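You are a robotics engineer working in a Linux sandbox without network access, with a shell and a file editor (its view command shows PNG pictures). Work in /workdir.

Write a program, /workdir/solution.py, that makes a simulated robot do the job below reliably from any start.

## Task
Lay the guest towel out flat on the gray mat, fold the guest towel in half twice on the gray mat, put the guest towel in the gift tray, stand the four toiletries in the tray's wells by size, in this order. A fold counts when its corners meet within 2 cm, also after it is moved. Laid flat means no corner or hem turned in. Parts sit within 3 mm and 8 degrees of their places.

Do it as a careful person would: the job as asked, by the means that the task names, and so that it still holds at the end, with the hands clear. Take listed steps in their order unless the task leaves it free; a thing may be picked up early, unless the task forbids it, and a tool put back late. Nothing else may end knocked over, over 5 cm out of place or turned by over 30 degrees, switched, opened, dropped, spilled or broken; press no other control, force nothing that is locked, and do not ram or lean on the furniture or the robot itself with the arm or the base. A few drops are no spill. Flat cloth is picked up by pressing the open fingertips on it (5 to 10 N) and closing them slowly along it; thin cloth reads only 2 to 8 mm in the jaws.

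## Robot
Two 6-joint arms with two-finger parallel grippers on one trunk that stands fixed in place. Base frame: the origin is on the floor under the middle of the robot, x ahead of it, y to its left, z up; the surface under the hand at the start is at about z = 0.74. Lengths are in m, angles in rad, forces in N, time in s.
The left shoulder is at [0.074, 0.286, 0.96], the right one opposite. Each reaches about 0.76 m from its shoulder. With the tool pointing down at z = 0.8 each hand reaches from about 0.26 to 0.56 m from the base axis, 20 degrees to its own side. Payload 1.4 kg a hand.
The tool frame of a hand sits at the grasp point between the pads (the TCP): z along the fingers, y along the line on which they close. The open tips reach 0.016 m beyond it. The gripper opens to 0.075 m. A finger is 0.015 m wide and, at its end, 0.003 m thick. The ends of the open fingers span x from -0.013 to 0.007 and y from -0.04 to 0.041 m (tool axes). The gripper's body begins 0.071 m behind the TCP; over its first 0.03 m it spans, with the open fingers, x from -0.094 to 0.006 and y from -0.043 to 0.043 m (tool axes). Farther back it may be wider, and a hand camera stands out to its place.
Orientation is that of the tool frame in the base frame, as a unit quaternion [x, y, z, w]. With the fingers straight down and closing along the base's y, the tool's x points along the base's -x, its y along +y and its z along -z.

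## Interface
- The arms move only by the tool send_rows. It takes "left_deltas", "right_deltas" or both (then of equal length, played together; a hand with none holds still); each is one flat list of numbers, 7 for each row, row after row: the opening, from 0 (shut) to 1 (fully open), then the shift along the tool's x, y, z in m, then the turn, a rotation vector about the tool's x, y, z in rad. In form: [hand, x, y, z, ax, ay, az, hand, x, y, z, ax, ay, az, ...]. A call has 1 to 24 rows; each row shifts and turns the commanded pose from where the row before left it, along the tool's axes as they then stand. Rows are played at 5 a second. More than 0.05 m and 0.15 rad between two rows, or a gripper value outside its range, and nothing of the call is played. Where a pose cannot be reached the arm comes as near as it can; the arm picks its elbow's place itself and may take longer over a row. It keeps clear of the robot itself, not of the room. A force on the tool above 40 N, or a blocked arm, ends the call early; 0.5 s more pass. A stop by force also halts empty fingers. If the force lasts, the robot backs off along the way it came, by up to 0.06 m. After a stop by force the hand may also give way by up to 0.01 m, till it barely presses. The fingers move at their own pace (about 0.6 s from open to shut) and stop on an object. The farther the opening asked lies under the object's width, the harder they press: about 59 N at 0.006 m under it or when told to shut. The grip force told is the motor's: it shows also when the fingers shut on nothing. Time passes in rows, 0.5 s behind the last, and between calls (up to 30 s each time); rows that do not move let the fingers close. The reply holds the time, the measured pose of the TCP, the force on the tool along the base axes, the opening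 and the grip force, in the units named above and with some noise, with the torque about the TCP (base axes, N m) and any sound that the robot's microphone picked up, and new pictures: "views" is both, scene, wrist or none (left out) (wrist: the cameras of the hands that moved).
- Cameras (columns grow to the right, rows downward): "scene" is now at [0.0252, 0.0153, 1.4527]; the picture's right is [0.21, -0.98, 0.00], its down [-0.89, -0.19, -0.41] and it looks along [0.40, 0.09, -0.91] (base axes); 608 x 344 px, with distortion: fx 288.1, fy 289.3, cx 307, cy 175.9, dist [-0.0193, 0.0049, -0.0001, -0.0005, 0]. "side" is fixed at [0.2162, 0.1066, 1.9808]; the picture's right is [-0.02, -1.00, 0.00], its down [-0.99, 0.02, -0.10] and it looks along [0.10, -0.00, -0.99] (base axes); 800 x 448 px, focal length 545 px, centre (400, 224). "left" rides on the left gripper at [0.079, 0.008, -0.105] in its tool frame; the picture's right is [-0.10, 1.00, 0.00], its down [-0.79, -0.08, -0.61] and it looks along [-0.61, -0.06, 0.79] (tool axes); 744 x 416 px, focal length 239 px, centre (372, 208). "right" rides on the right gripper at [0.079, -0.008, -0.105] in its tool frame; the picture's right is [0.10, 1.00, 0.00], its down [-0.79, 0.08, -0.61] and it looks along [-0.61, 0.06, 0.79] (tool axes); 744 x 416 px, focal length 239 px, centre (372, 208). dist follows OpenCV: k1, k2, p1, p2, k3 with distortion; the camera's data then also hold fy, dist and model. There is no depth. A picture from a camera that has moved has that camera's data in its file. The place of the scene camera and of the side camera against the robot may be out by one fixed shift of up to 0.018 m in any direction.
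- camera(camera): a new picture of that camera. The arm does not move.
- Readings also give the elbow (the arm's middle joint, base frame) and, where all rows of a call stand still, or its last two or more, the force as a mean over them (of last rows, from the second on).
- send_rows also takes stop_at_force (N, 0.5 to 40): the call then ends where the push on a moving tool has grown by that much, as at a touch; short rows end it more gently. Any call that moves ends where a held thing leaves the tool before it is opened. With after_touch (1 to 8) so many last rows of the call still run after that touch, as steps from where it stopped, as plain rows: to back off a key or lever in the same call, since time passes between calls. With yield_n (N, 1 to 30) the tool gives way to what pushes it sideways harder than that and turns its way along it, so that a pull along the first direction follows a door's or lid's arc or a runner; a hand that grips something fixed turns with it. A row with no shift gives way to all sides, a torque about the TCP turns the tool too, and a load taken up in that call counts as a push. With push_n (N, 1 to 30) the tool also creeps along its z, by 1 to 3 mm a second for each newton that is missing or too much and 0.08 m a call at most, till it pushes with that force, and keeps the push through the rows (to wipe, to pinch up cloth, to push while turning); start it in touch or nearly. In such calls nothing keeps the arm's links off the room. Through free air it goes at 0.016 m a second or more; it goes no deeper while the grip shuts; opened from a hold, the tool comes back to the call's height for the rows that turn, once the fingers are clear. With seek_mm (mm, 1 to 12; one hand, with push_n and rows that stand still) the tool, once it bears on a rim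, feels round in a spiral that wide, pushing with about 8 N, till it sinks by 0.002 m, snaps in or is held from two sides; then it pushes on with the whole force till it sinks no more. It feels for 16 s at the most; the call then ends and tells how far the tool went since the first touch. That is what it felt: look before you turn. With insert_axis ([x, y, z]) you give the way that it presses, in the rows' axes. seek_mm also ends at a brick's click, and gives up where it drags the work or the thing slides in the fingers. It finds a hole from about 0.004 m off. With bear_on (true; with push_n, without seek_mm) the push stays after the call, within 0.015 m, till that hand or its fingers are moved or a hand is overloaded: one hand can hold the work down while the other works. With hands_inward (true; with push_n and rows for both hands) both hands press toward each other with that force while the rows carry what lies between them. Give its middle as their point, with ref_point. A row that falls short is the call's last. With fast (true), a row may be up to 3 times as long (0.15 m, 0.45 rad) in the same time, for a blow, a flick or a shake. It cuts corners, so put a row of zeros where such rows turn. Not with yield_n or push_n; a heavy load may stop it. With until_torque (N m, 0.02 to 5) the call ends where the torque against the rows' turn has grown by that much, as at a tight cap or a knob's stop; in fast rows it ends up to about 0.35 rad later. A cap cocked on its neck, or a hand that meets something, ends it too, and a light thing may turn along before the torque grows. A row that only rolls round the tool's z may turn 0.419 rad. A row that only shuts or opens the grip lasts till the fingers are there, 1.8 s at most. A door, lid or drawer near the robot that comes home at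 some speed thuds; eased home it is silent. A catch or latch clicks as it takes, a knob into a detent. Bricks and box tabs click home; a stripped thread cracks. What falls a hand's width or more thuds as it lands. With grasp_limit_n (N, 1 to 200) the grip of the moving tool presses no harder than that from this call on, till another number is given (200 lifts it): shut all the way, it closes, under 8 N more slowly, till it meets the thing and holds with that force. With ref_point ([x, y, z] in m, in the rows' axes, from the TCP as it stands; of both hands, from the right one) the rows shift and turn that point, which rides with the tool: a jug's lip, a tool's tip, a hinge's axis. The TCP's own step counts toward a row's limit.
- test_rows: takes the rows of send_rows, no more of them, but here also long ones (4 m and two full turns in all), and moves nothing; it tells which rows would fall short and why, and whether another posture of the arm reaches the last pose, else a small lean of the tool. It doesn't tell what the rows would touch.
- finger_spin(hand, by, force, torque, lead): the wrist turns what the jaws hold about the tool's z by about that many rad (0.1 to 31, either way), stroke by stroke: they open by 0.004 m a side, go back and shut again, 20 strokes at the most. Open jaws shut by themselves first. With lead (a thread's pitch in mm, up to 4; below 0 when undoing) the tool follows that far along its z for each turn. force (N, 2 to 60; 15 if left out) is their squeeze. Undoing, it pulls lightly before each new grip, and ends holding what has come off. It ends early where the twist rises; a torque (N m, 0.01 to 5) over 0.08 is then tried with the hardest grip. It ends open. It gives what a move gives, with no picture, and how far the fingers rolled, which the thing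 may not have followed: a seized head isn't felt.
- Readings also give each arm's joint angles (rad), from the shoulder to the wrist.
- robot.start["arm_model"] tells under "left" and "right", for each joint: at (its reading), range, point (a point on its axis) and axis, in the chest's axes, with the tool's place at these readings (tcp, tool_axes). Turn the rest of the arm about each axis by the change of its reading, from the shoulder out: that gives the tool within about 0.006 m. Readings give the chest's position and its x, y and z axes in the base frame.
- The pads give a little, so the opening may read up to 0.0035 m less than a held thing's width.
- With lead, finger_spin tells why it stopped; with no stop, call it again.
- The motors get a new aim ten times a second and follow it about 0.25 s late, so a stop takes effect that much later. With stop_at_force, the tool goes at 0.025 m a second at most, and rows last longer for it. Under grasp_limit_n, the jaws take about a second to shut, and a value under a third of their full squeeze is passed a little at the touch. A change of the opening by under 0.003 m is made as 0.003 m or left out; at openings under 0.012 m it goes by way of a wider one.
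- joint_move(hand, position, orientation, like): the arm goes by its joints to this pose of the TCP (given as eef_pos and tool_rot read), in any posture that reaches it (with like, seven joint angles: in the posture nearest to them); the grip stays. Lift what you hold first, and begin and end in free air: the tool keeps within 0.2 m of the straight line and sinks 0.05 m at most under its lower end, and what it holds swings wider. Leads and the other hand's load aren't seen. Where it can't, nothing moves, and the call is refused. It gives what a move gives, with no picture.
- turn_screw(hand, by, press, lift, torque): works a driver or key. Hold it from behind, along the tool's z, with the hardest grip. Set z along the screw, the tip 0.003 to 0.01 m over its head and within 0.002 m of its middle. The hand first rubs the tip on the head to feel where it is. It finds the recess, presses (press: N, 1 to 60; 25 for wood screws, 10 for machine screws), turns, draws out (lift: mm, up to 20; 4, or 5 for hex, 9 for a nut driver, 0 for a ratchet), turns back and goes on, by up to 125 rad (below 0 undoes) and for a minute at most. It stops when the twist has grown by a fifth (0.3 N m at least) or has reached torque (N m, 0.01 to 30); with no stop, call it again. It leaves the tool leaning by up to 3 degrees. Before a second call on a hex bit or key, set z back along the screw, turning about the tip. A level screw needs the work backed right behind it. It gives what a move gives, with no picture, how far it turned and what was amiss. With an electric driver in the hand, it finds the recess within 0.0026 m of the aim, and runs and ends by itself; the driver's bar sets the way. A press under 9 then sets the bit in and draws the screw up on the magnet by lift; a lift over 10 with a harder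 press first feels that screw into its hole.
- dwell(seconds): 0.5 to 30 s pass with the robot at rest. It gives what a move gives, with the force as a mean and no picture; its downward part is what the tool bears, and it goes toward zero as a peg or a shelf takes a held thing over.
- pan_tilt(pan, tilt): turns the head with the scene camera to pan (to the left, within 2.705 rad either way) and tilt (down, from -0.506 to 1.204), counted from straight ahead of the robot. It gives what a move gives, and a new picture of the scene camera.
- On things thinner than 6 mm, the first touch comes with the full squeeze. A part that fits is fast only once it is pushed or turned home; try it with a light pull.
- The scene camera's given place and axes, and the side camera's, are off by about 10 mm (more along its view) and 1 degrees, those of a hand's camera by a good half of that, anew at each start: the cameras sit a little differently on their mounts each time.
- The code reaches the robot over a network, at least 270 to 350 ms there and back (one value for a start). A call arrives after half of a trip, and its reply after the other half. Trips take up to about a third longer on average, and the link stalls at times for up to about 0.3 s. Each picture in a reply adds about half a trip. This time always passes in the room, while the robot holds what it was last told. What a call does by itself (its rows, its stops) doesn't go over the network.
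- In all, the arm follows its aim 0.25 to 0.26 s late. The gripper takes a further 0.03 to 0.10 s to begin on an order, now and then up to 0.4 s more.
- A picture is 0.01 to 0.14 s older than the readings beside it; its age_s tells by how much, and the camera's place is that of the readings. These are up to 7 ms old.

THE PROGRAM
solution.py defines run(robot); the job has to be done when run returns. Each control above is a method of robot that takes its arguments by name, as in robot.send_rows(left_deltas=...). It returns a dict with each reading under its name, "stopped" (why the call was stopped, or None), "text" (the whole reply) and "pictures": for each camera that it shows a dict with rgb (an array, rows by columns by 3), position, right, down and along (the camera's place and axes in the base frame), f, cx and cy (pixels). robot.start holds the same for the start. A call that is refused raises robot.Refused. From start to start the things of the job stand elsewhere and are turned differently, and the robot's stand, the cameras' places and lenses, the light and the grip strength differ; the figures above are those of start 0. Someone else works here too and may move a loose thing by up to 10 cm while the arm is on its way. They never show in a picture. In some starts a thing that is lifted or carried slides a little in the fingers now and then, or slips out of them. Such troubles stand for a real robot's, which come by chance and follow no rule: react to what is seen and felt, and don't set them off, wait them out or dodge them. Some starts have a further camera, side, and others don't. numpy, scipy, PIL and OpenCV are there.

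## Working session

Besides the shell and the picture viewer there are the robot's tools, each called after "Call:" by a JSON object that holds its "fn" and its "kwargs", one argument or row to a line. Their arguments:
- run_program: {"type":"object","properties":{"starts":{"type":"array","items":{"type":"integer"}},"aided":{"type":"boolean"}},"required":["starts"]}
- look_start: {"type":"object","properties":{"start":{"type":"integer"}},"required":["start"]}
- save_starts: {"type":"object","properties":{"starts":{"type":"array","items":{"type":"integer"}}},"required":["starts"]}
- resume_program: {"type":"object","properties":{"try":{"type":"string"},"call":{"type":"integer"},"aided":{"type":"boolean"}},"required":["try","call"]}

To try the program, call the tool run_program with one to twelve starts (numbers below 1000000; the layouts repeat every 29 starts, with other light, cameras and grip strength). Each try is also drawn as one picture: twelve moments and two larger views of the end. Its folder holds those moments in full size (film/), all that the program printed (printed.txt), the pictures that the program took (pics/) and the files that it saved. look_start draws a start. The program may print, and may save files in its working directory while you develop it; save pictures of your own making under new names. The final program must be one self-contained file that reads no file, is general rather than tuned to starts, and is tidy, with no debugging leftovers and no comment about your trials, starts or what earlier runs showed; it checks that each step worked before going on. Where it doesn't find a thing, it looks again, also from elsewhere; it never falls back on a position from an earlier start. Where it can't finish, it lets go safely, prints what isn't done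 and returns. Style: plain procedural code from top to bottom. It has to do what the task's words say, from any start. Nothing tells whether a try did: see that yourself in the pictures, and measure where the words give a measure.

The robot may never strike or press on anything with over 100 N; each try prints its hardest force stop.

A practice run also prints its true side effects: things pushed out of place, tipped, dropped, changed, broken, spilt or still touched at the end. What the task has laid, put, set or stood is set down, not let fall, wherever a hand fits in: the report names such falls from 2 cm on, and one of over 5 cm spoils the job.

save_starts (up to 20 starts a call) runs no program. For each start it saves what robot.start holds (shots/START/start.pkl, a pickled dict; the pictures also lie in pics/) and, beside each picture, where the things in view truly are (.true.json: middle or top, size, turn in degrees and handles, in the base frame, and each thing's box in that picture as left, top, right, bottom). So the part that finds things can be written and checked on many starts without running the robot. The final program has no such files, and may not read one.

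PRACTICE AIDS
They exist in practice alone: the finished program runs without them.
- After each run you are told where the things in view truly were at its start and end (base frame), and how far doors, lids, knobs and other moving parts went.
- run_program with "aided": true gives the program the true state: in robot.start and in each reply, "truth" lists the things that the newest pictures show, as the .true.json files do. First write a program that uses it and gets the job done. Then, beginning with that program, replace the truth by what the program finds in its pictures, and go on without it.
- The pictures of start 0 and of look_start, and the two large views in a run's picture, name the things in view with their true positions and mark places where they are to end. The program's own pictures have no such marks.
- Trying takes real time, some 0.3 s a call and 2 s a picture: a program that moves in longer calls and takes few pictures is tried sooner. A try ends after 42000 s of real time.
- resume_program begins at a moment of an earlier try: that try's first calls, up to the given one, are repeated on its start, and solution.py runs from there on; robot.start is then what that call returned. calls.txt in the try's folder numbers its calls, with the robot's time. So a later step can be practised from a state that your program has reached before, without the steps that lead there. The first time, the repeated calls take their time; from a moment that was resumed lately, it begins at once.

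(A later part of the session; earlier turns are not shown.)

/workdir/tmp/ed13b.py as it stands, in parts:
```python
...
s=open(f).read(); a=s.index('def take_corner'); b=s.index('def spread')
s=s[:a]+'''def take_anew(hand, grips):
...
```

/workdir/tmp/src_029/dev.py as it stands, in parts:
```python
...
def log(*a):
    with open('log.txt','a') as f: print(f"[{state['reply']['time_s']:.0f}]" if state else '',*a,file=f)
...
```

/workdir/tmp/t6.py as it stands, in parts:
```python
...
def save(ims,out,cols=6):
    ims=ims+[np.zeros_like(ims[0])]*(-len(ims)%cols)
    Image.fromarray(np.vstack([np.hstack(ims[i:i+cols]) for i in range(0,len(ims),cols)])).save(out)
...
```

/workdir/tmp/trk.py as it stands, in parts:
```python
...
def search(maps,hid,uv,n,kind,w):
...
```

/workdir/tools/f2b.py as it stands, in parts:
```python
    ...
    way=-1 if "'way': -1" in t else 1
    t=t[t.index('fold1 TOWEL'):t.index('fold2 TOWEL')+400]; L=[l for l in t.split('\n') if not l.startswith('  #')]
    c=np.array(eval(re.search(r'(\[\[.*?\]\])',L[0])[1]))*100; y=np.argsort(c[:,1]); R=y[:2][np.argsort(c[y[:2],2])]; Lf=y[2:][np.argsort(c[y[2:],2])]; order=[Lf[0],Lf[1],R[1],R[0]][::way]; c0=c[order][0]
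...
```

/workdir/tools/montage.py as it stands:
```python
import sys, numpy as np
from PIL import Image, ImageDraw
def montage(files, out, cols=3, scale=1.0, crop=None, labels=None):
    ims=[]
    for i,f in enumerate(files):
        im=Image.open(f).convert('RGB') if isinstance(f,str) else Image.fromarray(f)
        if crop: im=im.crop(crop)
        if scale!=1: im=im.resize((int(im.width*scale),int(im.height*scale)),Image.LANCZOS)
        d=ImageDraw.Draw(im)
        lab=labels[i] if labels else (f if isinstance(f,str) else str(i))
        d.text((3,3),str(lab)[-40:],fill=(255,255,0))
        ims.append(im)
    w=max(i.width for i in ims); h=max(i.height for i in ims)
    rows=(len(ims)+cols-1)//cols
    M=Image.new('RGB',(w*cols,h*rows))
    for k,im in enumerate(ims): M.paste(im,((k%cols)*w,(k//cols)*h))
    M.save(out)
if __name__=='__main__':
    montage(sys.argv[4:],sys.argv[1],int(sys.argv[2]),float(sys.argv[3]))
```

```bash
cd /workdir; cat > tools/fl.py <<'E'
# fl.py RUN_START t0 t1 : plan-view-free montage of scene looks during flattening, with what was done after each
import sys,re
sys.path.insert(0,'/workdir/tools')
from montage import montage
from PIL import Image
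import numpy as np
run,t0,t1=sys.argv[1],float(sys.argv[2]),float(sys.argv[3]); fs,labs=[],[]; last=None
for l in open(f'/workdir/runs/{run}/log.txt'):
    if l.startswith('  #'):
        f=re.findall(r"'(\d+_scene\.png)'",l)
        if f: last=f'/workdir/runs/{run}/pics/'+f[-1]
        continue
    m=re.match(r'\[(\d+)\] (\w+)(.*)',l)
    if not m or not t0<=int(m[1])<=t1: continue
    if m[2]=='look':
        fs.append(last); labs.append(m[1]+' open'+re.search(r'open (\S+)',l)[1]); print('\n'+labs[-1],end=' ')
    elif m[2]=='pair': print('pair',*m[3].split()[:3],end='; ')
    elif m[2]=='closed': print(m[3].split()[0][0]+'w%.1f'%(1000*float(re.search(r'\] ([\d.]+)',m[3])[1])),end=' ')
    elif m[2]=='stretch': print('lack%.1f'%(100*float(m[3].split()[1])),end=' ')
    elif m[2] in('anchor','spread','MISS','LOST','FLAT','anew'): print(m[2],end=' ')
    elif m[2]=='drift' and 'None' in m[3]: print('nodrift',end=' ')
print()
if len(sys.argv)>4: montage(fs,sys.argv[4],5,1.0,crop=(110,20,470,290),labels=labs)
E
for r in "2088 376" "2119 346" "2149 519" "2211 220" "2241 423" "2302 554" "2365 331" "2426 250" "2395 0" "2180 0" "2334 0" "2271 0"; do set -- $r; echo "== $1"; python3 tools/fl.py 029_start$1 $2 900 | cut -c1-170; done
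```

```text
== 2088

376 open0.24 
392 open0.24 lw6.5 anchor 
427 open0.23 pair -- 1.34 0.0; lw6.8 nodrift anew MISS 
462 open0.25 pair -C 1.76 0.15; pair -- 3.9 39.04; pair -- 3.97 22.9; pair -- 4.04 0.55; lw4.9 anchor 
500 open0.32 pair -- 1.57 0.3; pair A- 2.35 0.78; pair DB 3.09 0.1; pair -A 3.17 26.6; lw4.6 anchor 
540 open0.5 pair AB -0.37 13.33; pair AC 1.31 13.33; pair B- 1.34 0.15; lw4.2 rw3.0 lack0.8 lack0.7 lack1.0 spread 
613 open0.7 lw4.6 anchor 
651 open0.43 
== 2119

346 open0.27 
362 open0.27 lw7.6 anchor 
395 open0.4 pair -- -0.02 0.92; lw8.0 rw6.8 lack-0.1 lack1.1 lack1.7 spread 
463 open0.57 lw7.2 anchor 
499 open0.38 pair -- -0.06 0.25; lw4.8 nodrift anew MISS 
530 open0.45 pair -D 0.99 35.15; pair -- 2.8 91.19; pair D- 2.96 11.9; pair D- 3.89 22.88; lw6.0 anchor 
569 open0.41 pair -- -0.31 0.3; lw6.4 rw5.6 lack0.0 lack1.2 lack2.5 spread 
618 open0.43 lw0.0 lw0.0 MISS 
663 open0.43 
== 2149

519 open0.28 
535 open0.28 lw5.2 anchor 
568 open0.23 pair C- 0.22 0.1; lw2.4 nodrift anew MISS 
596 open0.24 pair C- 2.09 0.65; pair -- 3.34 0.65; pair -C 4.04 10.46; pair -- 4.23 22.21; lw4.8 anchor 
636 open0.46 
== 2211

226 open0.5 
242 open0.51 lw4.3 anchor 
279 open0.31 pair -- 1.1 1.01; lw4.3 nodrift anew MISS 
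311 open0.33 pair -- 2.05 11.07; pair -- 4.1 70.17; pair -- 4.28 11.07; pair -- 4.32 0.2; lw0.0 nodrift MISS 
337 open0.32 lw7.8 anchor 
376 open0.38 pair B- 1.68 0.59; pair -- 2.17 0.3; pair -A 2.78 1.14; pair AB 3.02 0.5; lw8.6 anchor 
413 open0.28 pair A- 0.97 0.2; lw3.5 nodrift anew MISS 
445 open0.28 pair A- 2.16 0.74; pair B- 4.14 0.74; pair B- 4.18 22.79; pair -A 4.75 1.11; lw6.2 anchor 
484 open0.36 pair A- 0.02 0.25; lw7.0 rw2.7 lack1.2 lack2.4 spread 
534 open0.63 lw3.9 anchor 
571 open0.38 pair AD 0.42 0.54; lw3.1 nodrift anew rw6.2 lack0.0 lack-0.0 lack-0.1 spread 
644 open0.48 
== 2241

423 open0.34 
439 open0.34 lw7.7 anchor 
472 open0.35 pair -A 1.09 0.9; lw4.6 rw5.3 lack-0.0 lack0.3 lack0.5 spread 
541 open0.43 lw6.2 anchor 
576 open0.36 pair -- -0.11 0.25; lw6.2 nodrift anew MISS 
616 open0.36 pair -- 1.36 39.3; pair -- 2.36 33.41; pair -- 2.54 40.79; pair -- 4.35 39.3; lw5.3 anchor 
654 open0.55 
== 2302

== 2365

331 open0.29 
348 open0.29 lw4.2 anchor 
378 open0.36 pair -- 1.17 0.46; lw5.7 rw7.8 lack-0.3 lack0.6 lack2.0 spread 
445 open0.43 lw6.3 anchor 
481 open0.38 pair A- 0.55 0.2; lw6.0 rw5.1 lack0.0 lack0.2 lack0.2 spread 
534 open0.75 lw6.3 anchor 
572 open0.34 pair A- 0.0 0.15; lw5.7 rw3.0 lack0.3 lack0.3 lack0.7 spread 
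624 open0.64 
== 2426

253 open0.37 lw4.2 anchor 
286 open0.3 pair -- 3.82 16.67; pair -C 4.96 2.12; pair -- 5.4 32.9; pair -C 8.1 17.12; lw5.0 anchor 
325 open0.29 pair -- 2.98 10.62; pair -A 3.39 0.5; pair -- 3.39 29.81; pair A- 3.66 1.4; lw7.2 anchor 
364 open0.46 pair -A 0.03 0.15; lw4.6 rw7.2 lack0.5 lack1.5 spread 
414 open0.65 lw0.0 lw0.0 MISS 
463 open0.66 lw0.0 lw3.7 anchor MISS 
519 open0.31 lw3.4 anchor 
554 open0.34 pair -A 0.1 0.71; lw2.9 rw5.0 lack0.7 lack1.4 lack2.2 spread 
604 open0.74 lw4.6 anchor 
641 open0.43 
== 2395

14 open0.31 lw3.1 anchor 
53 open0.64 pair BC 0.63 0.2; lw0.0 rw2.9 lw0.0 anew MISS 
105 open0.62 pair C- 1.13 1.58; lw4.3 nodrift anew MISS 
140 open0.7 lw6.5 anchor 
180 open0.42 pair CA 0.24 0.2; lw4.3 rw6.2 lack-0.5 lack0.0 lack0.1 spread 
232 open0.48 lw4.8 anchor 
273 open0.43 pair AC 0.67 0.25; lw2.9 rw5.0 lack0.1 lack0.1 lack0.4 spread 
325 open0.4 lw6.0 anchor 
367 open0.47 pair DC -0.15 0.2; lw3.8 nodrift anew MISS 
406 open0.55 pair C- 1.4 17.18; pair AC 1.82 10.34; pair -A 3.84 121.32; lw4.8 anchor 
446 open0.36 pair DC -0.19 0.2; lw4.8 nodrift anew MISS 
484 open0.43 pair C- 2.07 0.95; pair -D 3.52 76.4; pair -C 4.35 0.4; pair -- 5.39 76.17; lw4.6 anchor 
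523 open0.33 pair -C -0.16 0.15; lw2.9 rw2.4 lack-0.2 lack0.0 lack0.2 spread 
576 open0.66 lw5.5 anchor 
617 open0.43 pair AC 1.18 0.15; lw4.3 rw6.0 lack0.0 lack0.1 lack0.1 spread 
670 open0.37 
== 2180

14 open0.31 lw3.2 anchor 
53 open0.64 pair C- 0.94 0.55; lw3.8 rw2.2 nodrift anew rw8.0 lack1.2 lack2.1 spread 
146 open0.8 pair CB -0.2 17.11; pair A- 1.25 93.61; pair -C 1.62 17.0; lw6.1 anchor 
185 open0.29 pair A- 0.52 0.25; lw3.8 rw0.0 rw0.0 anew rw4.8 lack-0.1 lack0.5 lack1.1 spread 
297 open0.55 lw8.3 anchor 
334 open0.43 pair A- 0.99 0.3; lw3.5 rw4.5 lack-0.4 lack0.7 lack0.4 spread 
387 open0.6 lw6.7 anchor 
427 open0.52 pair -A -1.15 0.25; lw5.8 rw2.9 lack-0.1 lack0.9 lack0.9 spread 
479 open0.59 lw4.2 anchor 
517 open0.43 pair CA -0.11 0.3; lw4.2 rw4.5 lack-0.5 lack0.3 lack-0.1 spread 
568 open0.57 lw4.2 anchor 
606 open0.37 pair CB 0.45 0.9; lw6.4 rw2.2 rw0.0 anew rw3.8 lack-0.6 lack0.2 lack0.5 spread 
701 open1.0 FLAT rw3.8 lw3.2 lw9.9 
== 2334

14 open0.31 lw4.8 anchor 
55 open0.61 pair C- 0.4 0.5; lw4.1 rw2.5 lack0.5 lack1.4 lack2.3 spread 
126 open0.85 pair CB -0.19 27.33; pair A- 0.97 115.42; pair -C 1.36 19.03; lw0.0 lw2.7 anchor 
184 open0.34 pair -A -0.07 0.3; lw5.0 rw5.8 lack1.0 lack2.3 spread 
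237 open0.87 pair DA -0.69 10.07; pair BC 0.23 12.0; pair B- 0.49 12.0; pair BC 1.54 12.23; lw3.5 anchor 
274 open0.48 pair AD -0.13 1.03; lw3.6 rw3.3 lack2.6 spread 
323 open0.86 pair C- 0.07 15.11; pair AD 0.51 0.35; lw6.4 rw2.9 lack0.4 lack1.9 spread 
375 open0.95 pair -D -0.69 0.35; lw4.5 rw2.5 lack0.6 lack1.9 spread 
426 open0.96 pair CB -0.2 22.66; pair -D -0.06 0.25; lw4.6 rw3.6 lack0.2 lack1.3 lack2.8 spread 
479 open0.96 lw4.4 anchor 
520 open0.57 pair AD -1.2 0.3; lw3.6 rw2.5 lack0.2 lack0.4 lack1.0 spread 
572 open0.83 pair AD -0.7 0.38; lw3.9 rw4.4 lack-0.2 lack0.6 lack1.9 spread 
626 open1.0 FLAT rw6.0 lw4.8 lw14.9 
== 2271

15 open0.31 lw6.5 anchor 
56 open0.76 pair BC -1.17 0.37; lw0.0 rw3.6 lw0.0 anew lw0.4 lw0.0 MISS 
146 open0.77 pair BC -0.95 0.38; lw0.0 rw4.0 lw0.0 anew lw2.2 lw1.8 lack1.3 lack2.6 spread 
251 open0.79 pair BC -0.7 0.0; lw2.9 rw6.1 lack0.9 lack2.1 spread 
302 open0.8 lw2.2 lw0.0 MISS 
345 open0.82 pair BC -0.7 0.38; lw2.5 rw3.2 lack-0.0 lack1.0 lack2.3 spread 
396 open1.0 FLAT rw4.7 lw4.7 lw10.1 
504 open0.29 
521 open0.3 lw4.7 anchor 
556 open0.29 pair -B -0.46 49.89; pair -- 1.86 0.15; pair -- 2.0 0.1; pair -- 2.02 0.15; lw4.3 anchor 
595 open0.47 pair -- 0.09 0.3; lw4.3 rw6.8 lack0.0 lack0.1 lack0.2 spread 
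649 open0.52 
```

```bash
cd /workdir; python3 tools/fl.py 029_start2395 0 700 tmp/a.png >/dev/null; python3 tools/fl.py 029_start2271 0 400 tmp/b.png > /dev/null; python3 - <<'E'
from PIL import Image
a,b=Image.open('/workdir/tmp/a.png'),Image.open('/workdir/tmp/b.png')
M=Image.new('RGB',(a.width,a.height+b.height)); M.paste(a,(0,0)); M.paste(b,(0,a.height)); M.save('/workdir/tmp/m.png'); print(M.size)
E
grep -vE '^  #' runs/029_start2271/log.txt | awk -F'[][]' '$2>=56 && $2<=146' | cut -c1-200 | head -30
```

```text
(1800, 1620)
[56] look TOWEL [[0.485, 0.452, 0.744], [0.247, 0.365, 0.743], [0.297, 0.095, 0.743], [0.427, 0.262, 0.752]] open 0.76 top 0.77 edges [0.253 0.275 0.212 0.199] diag [0.403 0.208]
[56] uneven [8.4051 5.9185 0.4628 1.0688 0.    ] 0.7416914068942868
[56] crowded 0.07355567565334967
[56] pair BC -1.17 0.37 0.2745906043549199 [0.02, 0.02] 1.820571116216145 1.7090393172726253
[60] drift left [ 0.0025 -0.0035] [ 1.7628 -0.15    0.    ] [0.2787 0.3519]
[60] drift right [-0.002   0.0015] [0.8593 0.1    0.    ] [0.3307 0.0913]
[70] down left [ 0.0008 -0.0007  0.0025] [ 1.7598 -0.099  -0.1552] [0.6, 2.1, -4.2]
[73] down right [-0.0011 -0.0029 -0.0014] [ 0.8489 -0.0991  0.0936] [-6.9, -7.4, 10.7]
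[77] closed left [-0.0017 -0.0003  0.0037] 0.0 [0.6, -0.8, -1.4]
[79] closed right [ 0.0005 -0.0059 -0.0009] 0.0036 [-5.9, -6.5, 9.5]
[82] drift left [ 0.006 -0.008] [ 1.7628 -0.15    0.    ] [0.2787 0.3519]
[91] down left [0.0002 0.0007 0.0031] [ 1.7627 -0.104  -0.1465] [-0.9, 1.2, -4.4]
[96] closed left [-0.0019  0.0023  0.0048] 0.0 [1.3, -0.6, -3.9]
[102] anew left 1
[104] drift left [0.0005 0.001 ] [ 1.7211 -0.2     0.    ] [0.2734 0.3441]
[114] down left [0.0009 0.0006 0.0033] [ 1.7185 -0.1058 -0.1988] [0.7, 2.8, -3.7]
[119] squeeze 0.1
[119] closed left [-0.0016  0.0014  0.0057] 0.0004 [2.1, 1.7, -4.0]
[124] drift left [-0.0045 -0.0005] [ 1.7211 -0.2     0.    ] [0.2734 0.3441]
[133] down left [ 0.     -0.0005  0.0031] [ 1.7199 -0.1059 -0.1961] [0.2, 1.9, -4.2]
[138] closed left [-0.003   0.0003  0.0035] 0.0 [2.0, 1.3, -0.2]
[140] MISS
[146] look TOWEL [[0.475, 0.452, 0.744], [0.241, 0.353, 0.743], [0.316, 0.067, 0.743], [0.427, 0.262, 0.752]] open 0.77 top 0.767 edges [0.254 0.296 0.225 0.196] diag [0.417 0.207]
[146] uneven [8.2254 5.8828 0.5125 0.8798 0.    ] 0.7560819726208104
[146] crowded 0.0771238744764216
[146] pair BC -0.95 0.38 0.2954183474329246 [0.02, 0.02] 1.911357976100697 1.823038784684715
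```

View /workdir/tmp/m.png

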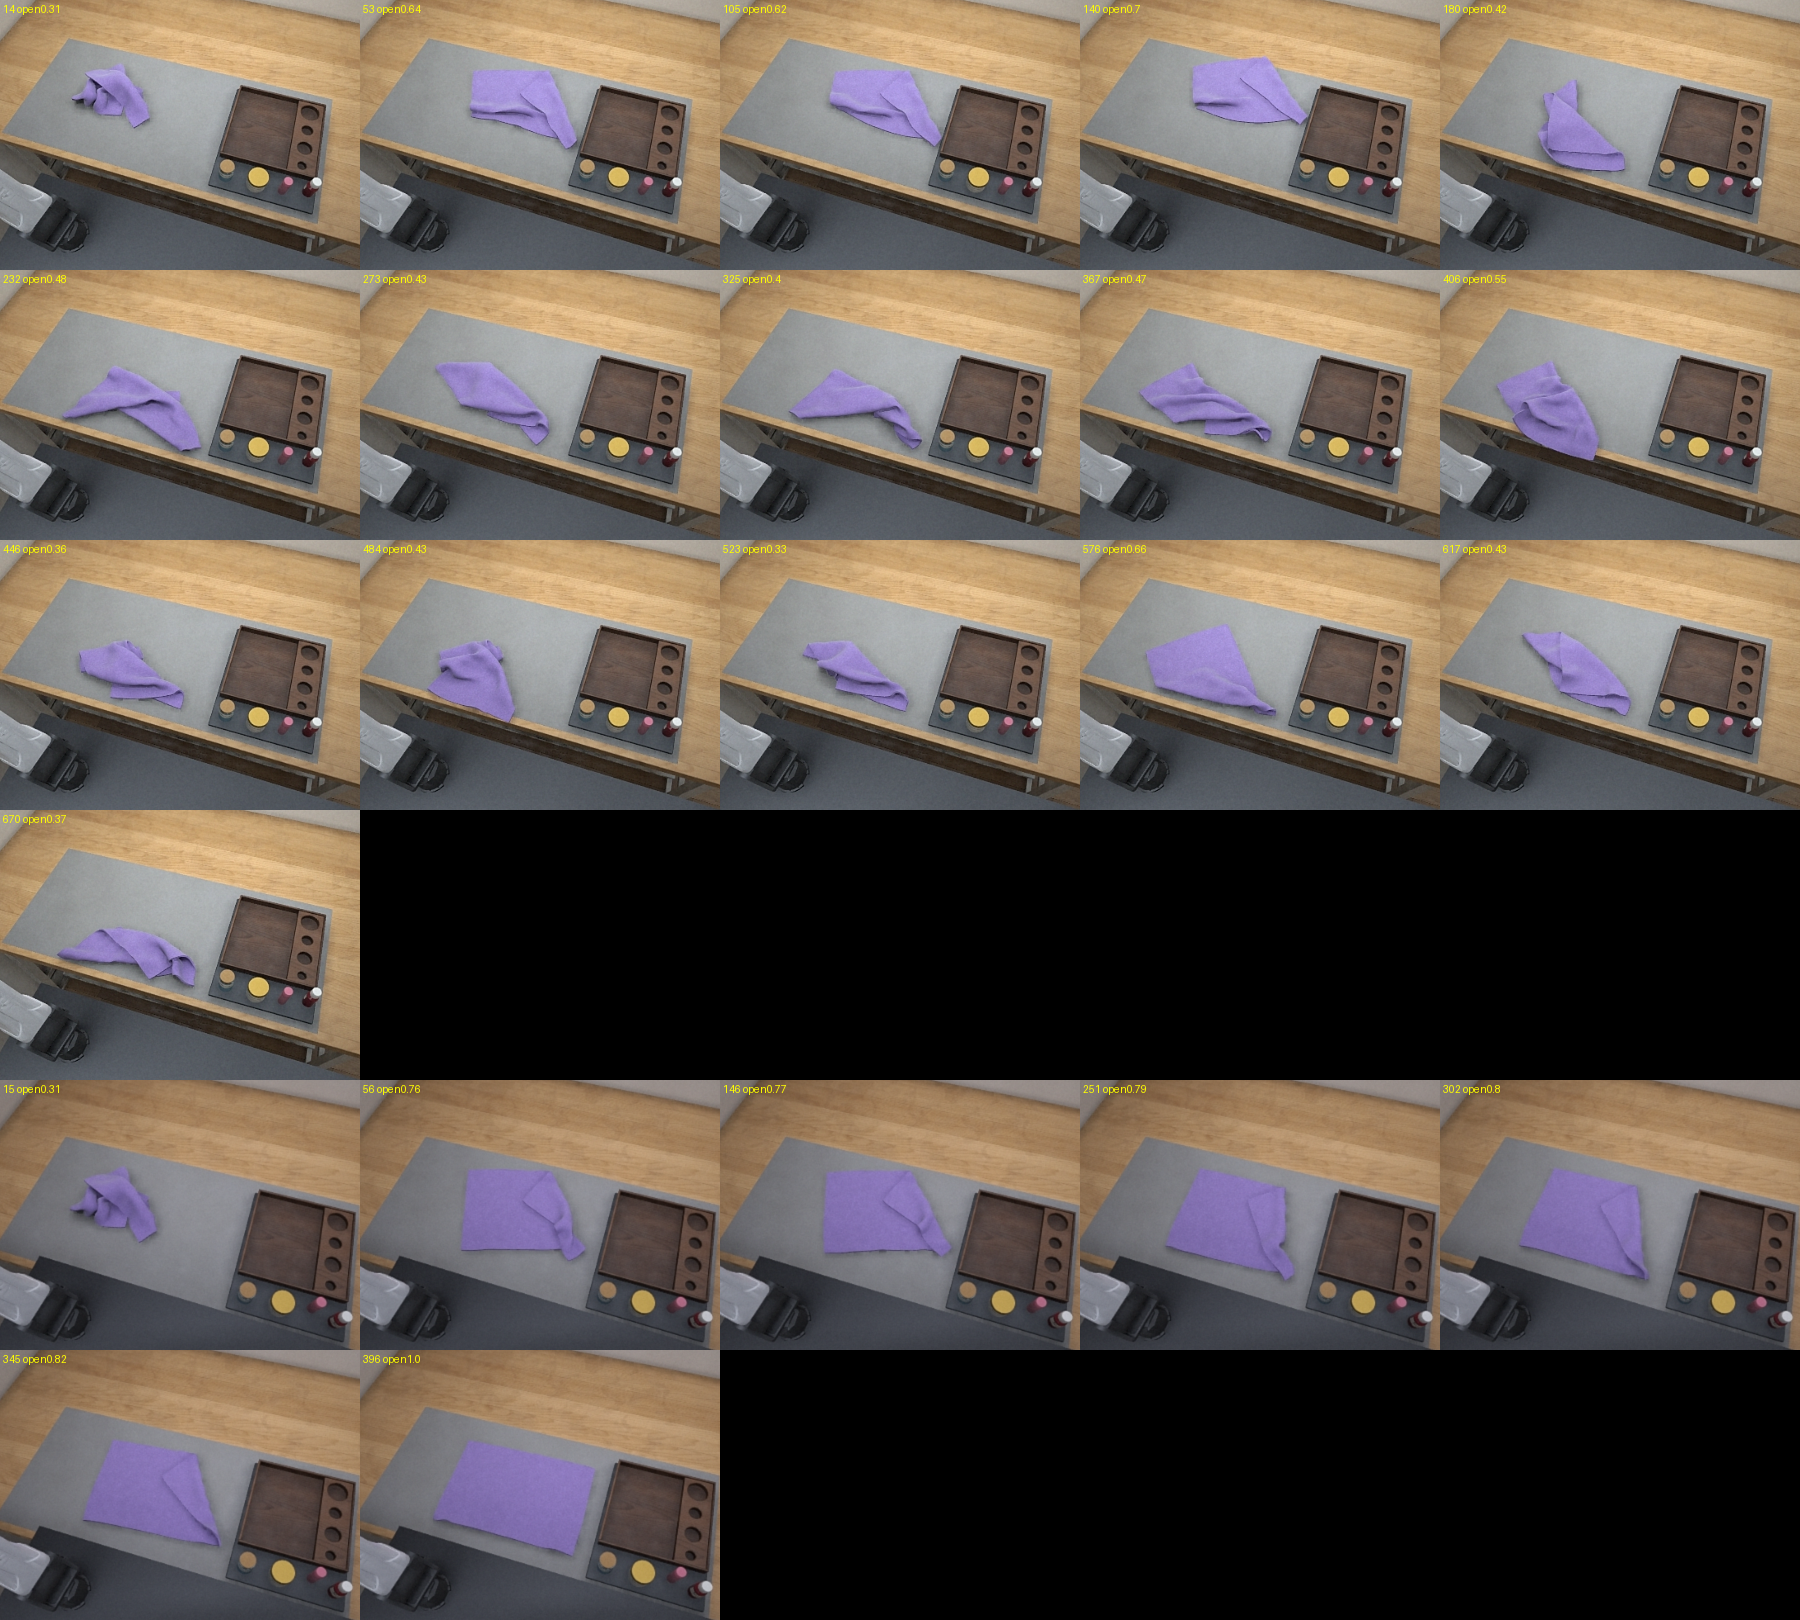

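```bash
cd /workdir; cat > tools/gr.py <<'E'
# gr.py RUNS... : single-layer grips: reach, height and force at touch, width
import sys,re,glob,numpy as np
A=lambda s:np.array([float(x) for x in s.replace(',',' ').split()])
rows=[]
for r in sys.argv[1:]:
  for d in sorted(glob.glob(f'/workdir/runs/{r}_*')):
    cur={}; stage='flat'
    for l in open(d+'/log.txt'):
        if l.startswith('  #'): continue
        if 'fold1 TOWEL' in l: stage='late'
        if re.match(r"\[\d+\] look",l): stage='flat'
        m=re.match(r'\[(\d+)\] drift (\w+) \[.*?\] \[(.*?)\] \[(.*?)\]',l)
        if m: cur[m[2]]=dict(turn=A(m[3]),spot=A(m[4]))
        m=re.match(r'\[(\d+)\] down (\w+) \[(.*?)\] \[(.*?)\] \[(.*?)\]',l)
        if m and m[2] in cur: cur[m[2]].update(off=A(m[3]),ang=A(m[4]),F=A(m[5]))
        m=re.match(r'\[(\d+)\] closed (\w+) \[(.*?)\] ([\d.]+) \[(.*?)\]',l)
        if m and stage=='flat' and 'off' in cur.get(m[2],{}):
            c=cur[m[2]]; rr=np.linalg.norm(c['spot']-[0.06,0.3 if m[2]=='left' else -0.3])
            rows.append((rr,c['off'][2]*1e3,c['F'][2],A(m[3])[2]*1e3,A(m[5])[2],c['turn'][1],float(m[4])*1e3,m[2]=='left',int(d.split('start')[-1]),int(m[1])))
R=np.array(rows); miss=R[:,6]<1.2
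print(len(R),miss.sum())
for lo,hi in [(0,.22),(.22,.25),(.25,.28),(.28,.32),(.32,.38),(.38,.45),(.45,.5),(.5,.7)]:
    k=(R[:,0]>=lo)&(R[:,0]<hi)
    if k.any(): print(lo,hi,k.sum(),'miss',(k&miss).sum(),'down z %.1f±%.1f F %.1f±%.1f closed z %.1f F %.1f'%(R[k,1].mean(),R[k,1].std(),R[k,2].mean(),R[k,2].std(),R[k,3].mean(),R[k,4].mean()))
np.set_printoptions(precision=2,suppress=True,linewidth=150)
print('r downz F closedz F tilt w left start t'); print(R[miss][np.argsort(R[miss,0])])
E
python3 tools/gr.py 027 028 029
```

```text
398 24
0 0.22 9 miss 4 down z 3.0±2.0 F -0.8±5.5 closed z 4.4 F -0.8
0.22 0.25 35 miss 6 down z 1.3±2.8 F 7.2±7.4 closed z 2.5 F 1.9
0.25 0.28 49 miss 4 down z 1.1±2.4 F 12.0±5.8 closed z 2.0 F 5.2
0.28 0.32 68 miss 3 down z 1.0±1.9 F 11.4±5.1 closed z 1.7 F 5.3
0.32 0.38 62 miss 0 down z 0.9±1.8 F 10.9±1.9 closed z 1.3 F 6.5
0.38 0.45 29 miss 3 down z 1.5±2.3 F 10.2±0.9 closed z 2.2 F 7.1
0.45 0.5 31 miss 1 down z 0.6±1.6 F 10.1±0.8 closed z 1.0 F 7.6
0.5 0.7 115 miss 3 down z -0.8±1.7 F 10.5±1.1 closed z 0.1 F 7.1
r downz F closedz F tilt w left start t
[[   0.22    3.3    -3.7     5.7    -4.     -0.2     0.4     1.   2271.    119.  ]
 [   0.22    3.1    -4.2     3.5    -0.2    -0.2     0.      1.   2271.    138.  ]
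 [   0.22    3.1    -3.4     4.2     0.9    -0.3     0.      1.   2271.    167.  ]
 [   0.22    4.4    -3.1     5.5    -3.5    -0.3     0.      1.   2271.    185.  ]
 [   0.22    3.1    -4.4     4.8    -3.9    -0.15    0.      1.   2271.     96.  ]
 [   0.22    2.5    -4.2     3.7    -1.4    -0.15    0.      1.   2271.     77.  ]
 [   0.24    7.8     2.1     6.7    -5.7    -0.3     0.      1.   1840.    182.  ]
 [   0.24    8.3    -0.1     8.2    -3.6    -0.3     0.      1.   1840.    165.  ]
 [   0.25    6.5     2.      8.3    -0.2    -0.2     0.      1.   1840.    125.  ]
 [   0.25    6.4     2.2     7.4    -5.3    -0.2     0.      1.   1840.    142.  ]
 [   0.26    4.7    -3.4     5.3    -0.4    -0.15    0.      1.   2119.    635.  ]
 [   0.26    3.8    -4.7     4.7    -2.8    -0.15    0.      1.   2119.    658.  ]
 [   0.27    2.6     7.1     3.7     2.6    -0.25    0.      1.   2211.    329.  ]
 [   0.27    5.7    -4.5     6.2    -0.8    -0.2     0.      1.   2426.    480.  ]
 [   0.28    5.6    -4.5     5.5    -1.1    -0.15    0.      1.   2426.    453.  ]
 [   0.28    4.9    -4.8     5.3     0.8    -0.15    0.      1.   2426.    431.  ]
 [   0.29    7.6     0.6     6.8    -4.1    -0.3     0.      1.   2271.    339.  ]
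 [   0.38    3.7     8.8     1.4    -1.2     0.      0.      1.   2395.     74.  ]
 [   0.38    3.2     9.2     4.      6.2     0.      0.      1.   2395.     93.  ]
 [   0.39    3.7    10.5     3.8     6.      0.      0.      1.   1728.     69.  ]
 [   0.48    0.8    11.4     3.3     4.2    -0.15    0.      1.   2334.    145.  ]
 [   0.58   -3.      9.3    -5.9    20.9     0.25    0.      0.   2180.    220.  ]
 [   0.58   -3.1    12.     -4.3     9.1     0.25    0.      0.   2180.    238.  ]
 [   0.58   -0.1    10.6    -1.7     6.6     0.      0.      0.   2180.    648.  ]]
```

```bash
cd /workdir; cat src/f_hand.py; grep -A3 '#' runs/029_start2271/log.txt | awk '/t=6[0-9]\.|t=7[0-9]\./' | cut -c1-260
```

```text
# ---------------------------------------------------------------- room for the hands

PLATE_EDGE, PLATE_TOP, PLATE_HALF = 0.16, 0.875, 0.45
SAFE, ROLL = 0.875, 1.95
EASES = np.stack(np.meshgrid([0, 0.12, -0.12, 0.25, -0.25, 0.45, -0.45, 0.7, -0.7], np.arange(-18, 19) * 0.08,
                             np.arange(-18, 19) * 0.08), -1).reshape(-1, 3)


def grip_axes(angles):
    """Tool axes from yaw, cant (the fingers lean along their closing line) and tilt (they lean toward the yaw)."""
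    return Rotation.from_euler("ZXY", np.asarray(angles, float) * [1, 1, -1] + [0, 0, np.pi]).as_matrix()


def grip_angles(R):
    yaw, cant, rest = Rotation.from_matrix(R).as_euler("ZXY")
    return np.array([yaw, cant, wrap(np.pi - rest)])


def box_points(low, high, count):
    grid = np.stack(np.meshgrid(*[np.linspace(a, b, n) for a, b, n in zip(low, high, count)], indexing="ij"), -1)
    return grid[((grid == low) | (grid == high)).any(-1)]


def hand_points(hand, jaw):
    """Points on the fingers, the gripper's body, the camera and the wrist, in the tool frame."""
    along = np.linspace(0.15, 1, 6)[:, None, None]
    base = box_points([-0.06, 0, -0.06], [0.013, 0.024, -0.06], (4, 2, 1))
    tip = np.column_stack([np.interp(base[:, 0], [-0.06, 0.013], [-0.007, 0.007]), base[:, 1] / 8, np.full(len(base), TIP)])
    finger = (tip + along * (base - tip)).reshape(-1, 3) + [0, jaw / 2, 0]
    camera = box_points([-0.012, -0.012, -0.018], [0.018, 0.012, 0.012], (2, 2, 2)) @ turn([0, 0.66, 0])
    camera = np.vstack([camera, np.outer([0.3, 0.6], [-0.09, 0, 0.02])]) + [0.088, 0.009 * SIDE[hand], -0.116]
    ring = at(ray(np.arange(8) * np.pi / 4) * 0.04, 0.0) + WRIST * [1, 1, 0]
    return np.vstack([finger, finger * [1, -1, 1], box_points([-0.1, -0.058, -0.105], [0.012, 0.058, -0.062], (5, 5, 2)),
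                      camera, ring - UP * 0.13, ring - UP * 0.17, ring - UP * 0.21])


def clearance(points, without=()):
    """How far points are from the table, the robot's plate and all that stands on the table."""
    x, z = points[..., 0], points[..., 2]
    gap = np.minimum(z - MAT_TOP, np.maximum(x - PLATE_EDGE, np.maximum(z - PLATE_TOP, np.abs(points[..., 1]) - PLATE_HALF)))
    for name, (pose, half, rounding, top) in state["solids"].items():
        low = z < top + 0.02
        if name not in without and low.any():
            beside = box_distance(in_frame(points[low], pose), half) - rounding
            gap[low] = np.minimum(gap[low], np.maximum(beside, z[low] - top))
    return gap


def shortfall(hand, tips, axes, jaw=0.0, without=()):
    """By how much fingertip poses miss the arm's reach or the room that the hand needs; zero where they don't."""
    places = tips - axes[..., 2] * TIP
    lack = np.maximum(1 - reach_margin(hand, places, axes) / 0.09, 0)
    tried = np.argsort(lack, kind="stable")[:np.clip((lack == 0).sum(), 12, 300)]
    points = hand_points(hand, jaw)
    room = clearance(places[tried, None] + points @ axes[tried].transpose(0, 2, 1), without)
    lack += 20
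    lack[tried] += np.maximum(np.minimum(0.007, (TIP - points[:, 2]) * 0.1) - room, 0).max(-1) / 0.005 - 20
    return np.where(lack < 1e-9, 0.0, lack)


def cheapest(options, cost, lack_of):
    """The cheapest option that lacks nothing, and its cost; failing that, the nearest one, at a cost above 10."""
    best = None, np.inf
    for part in filter(len, np.split(np.argsort(cost), [1, 40, 300, 1200, 4000])):
        lack = lack_of(options[part])
        price = np.where(lack > 0, 10 + lack + 0.1 * cost[part], cost[part])
        if price.min() < best[1]:
            best = options[part[price.argmin()]], price.min()
        if best[1] < 10:
            break
    return best


def eased(hand, tip, wish, jaw=0.0, without=()):
    """The angles nearest to the wished ones that reach and room allow at a fingertip place, and their cost."""
    yaw = bearing(hand, tip) + np.clip(wrap(wish[0] - bearing(hand, tip)), -ROLL, ROLL)
    options = np.array([yaw, wish[1], wish[2]]) + EASES
    cost = length(EASES * [1.2, 0.45, 1]) + 5 * (np.abs(options[:, 1]) > 1.45)
    return cheapest(options, cost, lambda angles: shortfall(hand, tip, grip_axes(angles), jaw, without))


def tip_step(tip, R, jaw=None, rows=1):
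    return step(np.asarray(tip) - R[:, 2] * TIP, R, jaw, rows)


def air_step(hand, tip, wish, jaw=None, rows=1):
    angles = eased(hand, tip, wish, state["jaw"][hand] if jaw is None else jaw)[0]
    return tip_step(tip, grip_axes(angles), jaw, rows)


def aimed_tip(hand):
    p, R = state["aim"][hand]
    return p + R[:, 2] * TIP


def unwound(hand, tip, angles):
    """The angles with the yaw as the wrist has to turn to it."""
    return np.array([bearing(hand, tip) + wrap(angles[0] - bearing(hand, tip)), angles[1], angles[2]])


def aimed_angles(hand):
    return unwound(hand, aimed_tip(hand), grip_angles(state["aim"][hand][1]))


def sweep(hand, start, end, count):
    """Evenly spaced places from one to another that keep round the arm's own base."""
    run = np.linspace(0, 1, count + 1)
    turned, out = (a + (b - a) * run for a, b in zip(*[(bearing(hand, p), length(p[:2] - arm_base(hand))) for p in (start, end)]))
    return at(arm_base(hand) + ray(turned) * out[:, None], start[2] + (end[2] - start[2]) * run)


def way(hand, tip, wish, jaw=None):
    """A path over everything on the table to a fingertip place."""
    start, first, last = aimed_tip(hand), aimed_angles(hand), unwound(hand, tip, wish)
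    near = length(tip[:2] - start[:2]) < 0.04 and abs(last[0] - first[0]) < 0.3
    places = sweep(hand, *(at(p, max(p[2], 0 if near else SAFE)) for p in (start, tip)), 4)
    path = [air_step(hand, place, first + (last - first) * k / 4, jaw if k == 4 else None) for k, place in enumerate(places)]
    return path + [air_step(hand, tip, wish, jaw)]


def travel(goals, jaw=None, views=None):
    """Take hands to their goals (fingertip place and wished angles) by way of a safe height."""
    rest = [step(rows=3 if views else 1)]
    there = move({h: way(h, np.asarray(tip, float), wish, jaw) + rest for h, (tip, wish) in goals.items()}, 0.09, views)
    for hand in goals:
        (p, R), (sent_p, sent_R) = reading(hand), state["sent"][hand]
        if length(p - sent_p) > 0.014 or length(turn_vector(R @ sent_R.T)) > 0.05:
            state["sent"][hand], state["aim"][hand] = (p, R), measured(hand)
    return there


def park(hands):
    """Take hands out of the way and of the head's view: together, and where that fails, one after the other."""
    for group in [hands] + [[hand] for hand in hands] * 2:
        away = [h for h in group if length(state["aim"][h][0] - PARK[h][0]) > 0.03]
        if away:
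            travel({h: (PARK[h][0] - UP * TIP, grip_angles(PARK[h][1])) for h in away}, JAW)


def peek_pose(hand, eye, target):
    """The fingertip place and angles with which a hand's camera shows a target from a place, and their cost."""
    eye = at(eye, max(eye[2], (PLATE_TOP + 0.05) * (eye[0] < PLATE_EDGE + 0.06)))
    angles = np.stack(np.meshgrid(bearing(hand, eye) + np.linspace(-1.9, 1.9, 27), np.linspace(-0.9, 0.9, 7),
                                  np.linspace(-0.6, 1.0, 17)), -1).reshape(-1, 3)
    axes = grip_axes(angles)
    sight = (target - eye) @ axes
    tips = eye - axes @ [0.079, 0.008 * SIDE[hand], -0.105 - TIP]
    ahead, aside = np.arctan2(-sight[:, 0], sight[:, 2]), np.abs(sight[:, 1] / length(sight))
    cost = 8 * np.maximum(np.abs(ahead - 0.5) - 0.28, 0) + 2 * aside ** 2 + 8 * ramp(ahead, 0.3, 0.45) * np.maximum(aside - 0.08, 0)
    cost += np.abs(angles - aimed_angles(hand) * [1, 0, 0]) @ [0.1, 0.5, 0.2]
    cost += 20 * (tips[:, 2] - np.abs(axes[:, 2, 1]) * JAW / 2 < target[2] + 0.028)
    best, price = cheapest(np.arange(len(cost)), cost, lambda k: shortfall(hand, tips[k], axes[k], JAW))
    return (tips[best], angles[best]), price
  #25 t=60.3 real=102 send_rows {'left_deltas': 15, 'right_deltas': 15, 'fast': True, 'views': 'wrist'} l [0.2589, 0.3456, 0.811] F[-1.0, 2.0, 2.8] w0.0745 g0.1 r [0.3177, 0.0839, 0.8251] F[-6.8, -9.7, 0.4] w0.0749 g0.0   ['032_left.png', '032_right.png']
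  #26 t=62.5 real=104 send_rows {'left_deltas': 3, 'right_deltas': 3} l [0.2583, 0.3409, 0.7631] F[0.8, -0.6, 2.9] w0.0382 g0.1 r [0.3161, 0.087, 0.7767] F[-1.4, -1.2, 3.2] w0.0378 g0.0   []
  #27 t=65.0 real=110 send_rows {'left_deltas': 8, 'right_deltas': 8} l [0.2603, 0.3475, 0.7678] F[-3.3, 0.9, 2.1] w0.0382 g0.1 r [0.3233, 0.0995, 0.7729] F[-1.6, -1.8, 2.3] w0.0378 g0.1   []
  #28 t=67.6 real=116 send_rows {'left_deltas': 8, 'right_deltas': 8} l [0.2586, 0.3439, 0.7669] F[-0.6, 0.9, 2.2] w0.0382 g0.0 r [0.3201, 0.0927, 0.7723] F[1.2, 2.2, 0.3] w0.0378 g0.1   []
  #29 t=70.1 real=124 send_rows {'push_n': 6.5, 'insert_axis': [-0.1544681558591664, 0.09496951854409032, 0.9834227877027111], 'left_deltas': 8} l [0.2596, 0.3436, 0.7605] F[0.6, 2.1, -4.2] w0.0382 g0.0   []
  #30 t=72.7 real=132 send_rows {'push_n': 6.5, 'right_deltas': 8} r [0.3207, 0.0919, 0.7624] F[-6.9, -7.4, 10.7] w0.0378 g0.1   []
  #31 t=75.2 real=143 send_rows {'grasp_limit_n': 200, 'left_deltas': 7, 'right_deltas': 7} l [0.2645, 0.3443, 0.7595] F[3.0, 0.5, 0.3] w0.0144 g3.7 r [0.328, 0.0855, 0.7616] F[-5.1, -7.5, 12.2] w0.0126 g0.4   []
  #32 t=77.4 real=152 send_rows {'grasp_limit_n': 200, 'left_deltas': 4, 'right_deltas': 4} l [0.2696, 0.346, 0.7608] F[0.6, -0.8, -1.4] w0.0 g41.6 r [0.332, 0.0809, 0.7629] F[-7.1, -8.0, 10.2] w0.0036 g54.2   []
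  #33 t=79.2 real=158 send_rows {'left_deltas': 4} l [0.2741, 0.3462, 0.7631] F[-2.9, -2.1, 4.8] w0.0378 g0.2   []
```

```bash
cd /workdir; cat tools/env.py; grep -n "^def " src/c_see.py src/d_survey.py src/e_tray.py src/j_things.py src/k_wells.py | cut -c1-130; sed -n '/^def look(/,/^def /p;/^def seen(/,/^def /p' src/c_see.py src/d_survey.py
```

```text
import sys,os,glob,pickle,json,numpy as np
sys.path.insert(0,'/workdir/tools')
from PIL import Image
from montage import montage
import viz
def load_src(*names,g=None):
    for n in names: exec(compile(open(f'/workdir/src/{n}.py').read(),n,'exec'),g)
def trace(run):
    out=[]
    with open(f'/workdir/runs/{run}/trace.pkl','rb') as f:
        while True:
            try: out.append(pickle.load(f))
            except EOFError: break
    return out
def full_reply(run,e):
    r=dict(e['reply']); r['pictures']={c:dict(p) for c,p in r['pictures'].items()}
    for c in list(r['pictures']):
        f=[x for x in e['files'] if x.endswith(f'_{c}.png')]
        if f: r['pictures'][c]['rgb']=np.array(Image.open(f'/workdir/runs/{run}/pics/{f[-1]}').convert('RGB')); r['pictures'][c]['file']=f[-1]
        else: del r['pictures'][c]
    return r
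def things(reply):
    t=reply.get('truth') or []
    return {th['name']+('_top' if 'top' in th else ''):th for th in (t if isinstance(t,list) else t['things'])}
np.set_printoptions(precision=4,suppress=True,linewidth=200)
def draw_edges(g,view,rows,window=3,im=None):
    import cv2
    im=view['rgb'].copy() if im is None else im
    px,n,off,w,inv=g['find_edges'](view,rows,window)
    for p,o,ww,i in zip(px,off,w,inv):
        if i>0: cv2.circle(im,tuple(p.round().astype(int)),1,(0,255,0) if ww>0.3 and abs(o)<1.5 else (255,255,0) if ww>0.3 else (255,0,0),-1)
    return im
src/c_see.py:11:def picture(name, reply=None):
src/c_see.py:26:def placed(view, error=None):
src/c_see.py:39:def nudged(view, change):
src/c_see.py:48:def look(name):
src/c_see.py:54:def seen(name, reply=None):
src/c_see.py:58:def distort(view, xy):
src/c_see.py:69:def project(view, points):
src/c_see.py:74:def rays(view, pixels):
src/c_see.py:82:def on_level(view, pixels, z):
src/c_see.py:87:def sample(image, pixels, outside=0.0):
src/c_see.py:92:def covered(view, points):
src/c_see.py:100:def grown(mask, pixels):
src/c_see.py:105:def finger_points(jaw, side):
src/c_see.py:109:def ramp(value, low, high):
src/c_see.py:113:def with_colours(view):
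src/c_see.py:133:def fingertip_pixels(rgb):
src/c_see.py:153:def mount_error(view):
src/c_see.py:168:def edge(points, tangents, falling, channel, shown=True):
src/c_see.py:175:def straight_edge(a, b, falling, channel, shown=True, count=24):
src/c_see.py:179:def find_edges(view, rows, window):
src/c_see.py:202:def fit_outlines(sights, x, spread, windows, centre=None):
src/d_survey.py:15:def plan_grid(cell, low=(0.0, -0.6), high=(0.9, 1.0)):
src/d_survey.py:19:def in_frame(points, pose):
src/d_survey.py:25:def from_frame(points, pose):
src/d_survey.py:30:def box_distance(local, half):
src/d_survey.py:35:def best_match(layers, grid, pattern, size, angles):
src/d_survey.py:50:def share(mask):
src/d_survey.py:54:def find_mat(view):
src/d_survey.py:65:def rectangle_edges(pose, half, z, channel, inward, count=24):
src/d_survey.py:71:def calibrate(views, mat):
src/d_survey.py:125:def survey():
src/e_tray.py:11:def tray_edges(pose, seen_from):
src/e_tray.py:41:def tray_solids(pose):
src/e_tray.py:51:def fit_tray(view, pose, windows=(4, 3, 2), spread=(0.02, 0.02, 0.1)):
src/e_tray.py:56:def find_tray(view):
src/e_tray.py:72:def find_board(view, tray):
src/j_things.py:13:def own_colour(view, name):
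src/j_things.py:24:def upright(axis):
src/j_things.py:29:def thing_outline(name, eye):
src/j_things.py:48:def grain(layers, faint):
src/j_things.py:56:def fit_thing(view, name, foot, axes, spread):
src/j_things.py:79:def ground(xy):
src/j_things.py:85:def thing_pixels(view, name, foot, axes):
src/j_things.py:94:def find_thing(view, name, middle, size):
src/j_things.py:126:def note_thing(name, foot, axes):
src/j_things.py:136:def without_things(view, names):
src/k_wells.py:10:def note_tray(pose):
src/k_wells.py:17:def well(name, tray=None):
src/k_wells.py:21:def without_load(view):
src/k_wells.py:26:def other_views():
src/k_wells.py:41:def shows(view, name, foot, axes):
src/k_wells.py:47:def take_stock(stood):
src/k_wells.py:69:def tray_near(view):
src/k_wells.py:75:def grasp_pose(name, foot, axes, spin, lean):
src/k_wells.py:81:def best_spin(hand, name, foot, axes, lean, spare):
src/k_wells.py:95:def plan_move(name):
src/k_wells.py:110:def free_spots(name):
src/k_wells.py:121:def close_look(hand, name):
src/k_wells.py:146:def approach(name):
src/k_wells.py:166:def pick(hand, name, p, R):
src/k_wells.py:180:def in_hand(hand, name, held):
src/k_wells.py:196:def standing_pose(hand, held, foot):
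src/k_wells.py:203:def held_lean(held):
src/k_wells.py:207:def bring(hand, name, held, goal):
src/k_wells.py:230:def well_in_view(hand, name):
src/k_wells.py:248:def set_upright(hand, name, held, spot=None):
src/k_wells.py:280:def release(hand, name):
src/k_wells.py:287:def in_well(hand, name):
src/k_wells.py:300:def stand_in_well(name):
src/k_wells.py:325:def stand_toiletries():
def look(name):
    """A new picture, with its colours worked out."""
    state["reply"] = {**state["reply"], **state["robot"].camera(camera=name)}
    return seen(name)


def seen(name, reply=None):
def seen(name, reply=None):
    return with_colours(picture(name, reply))


def distort(view, xy):
```

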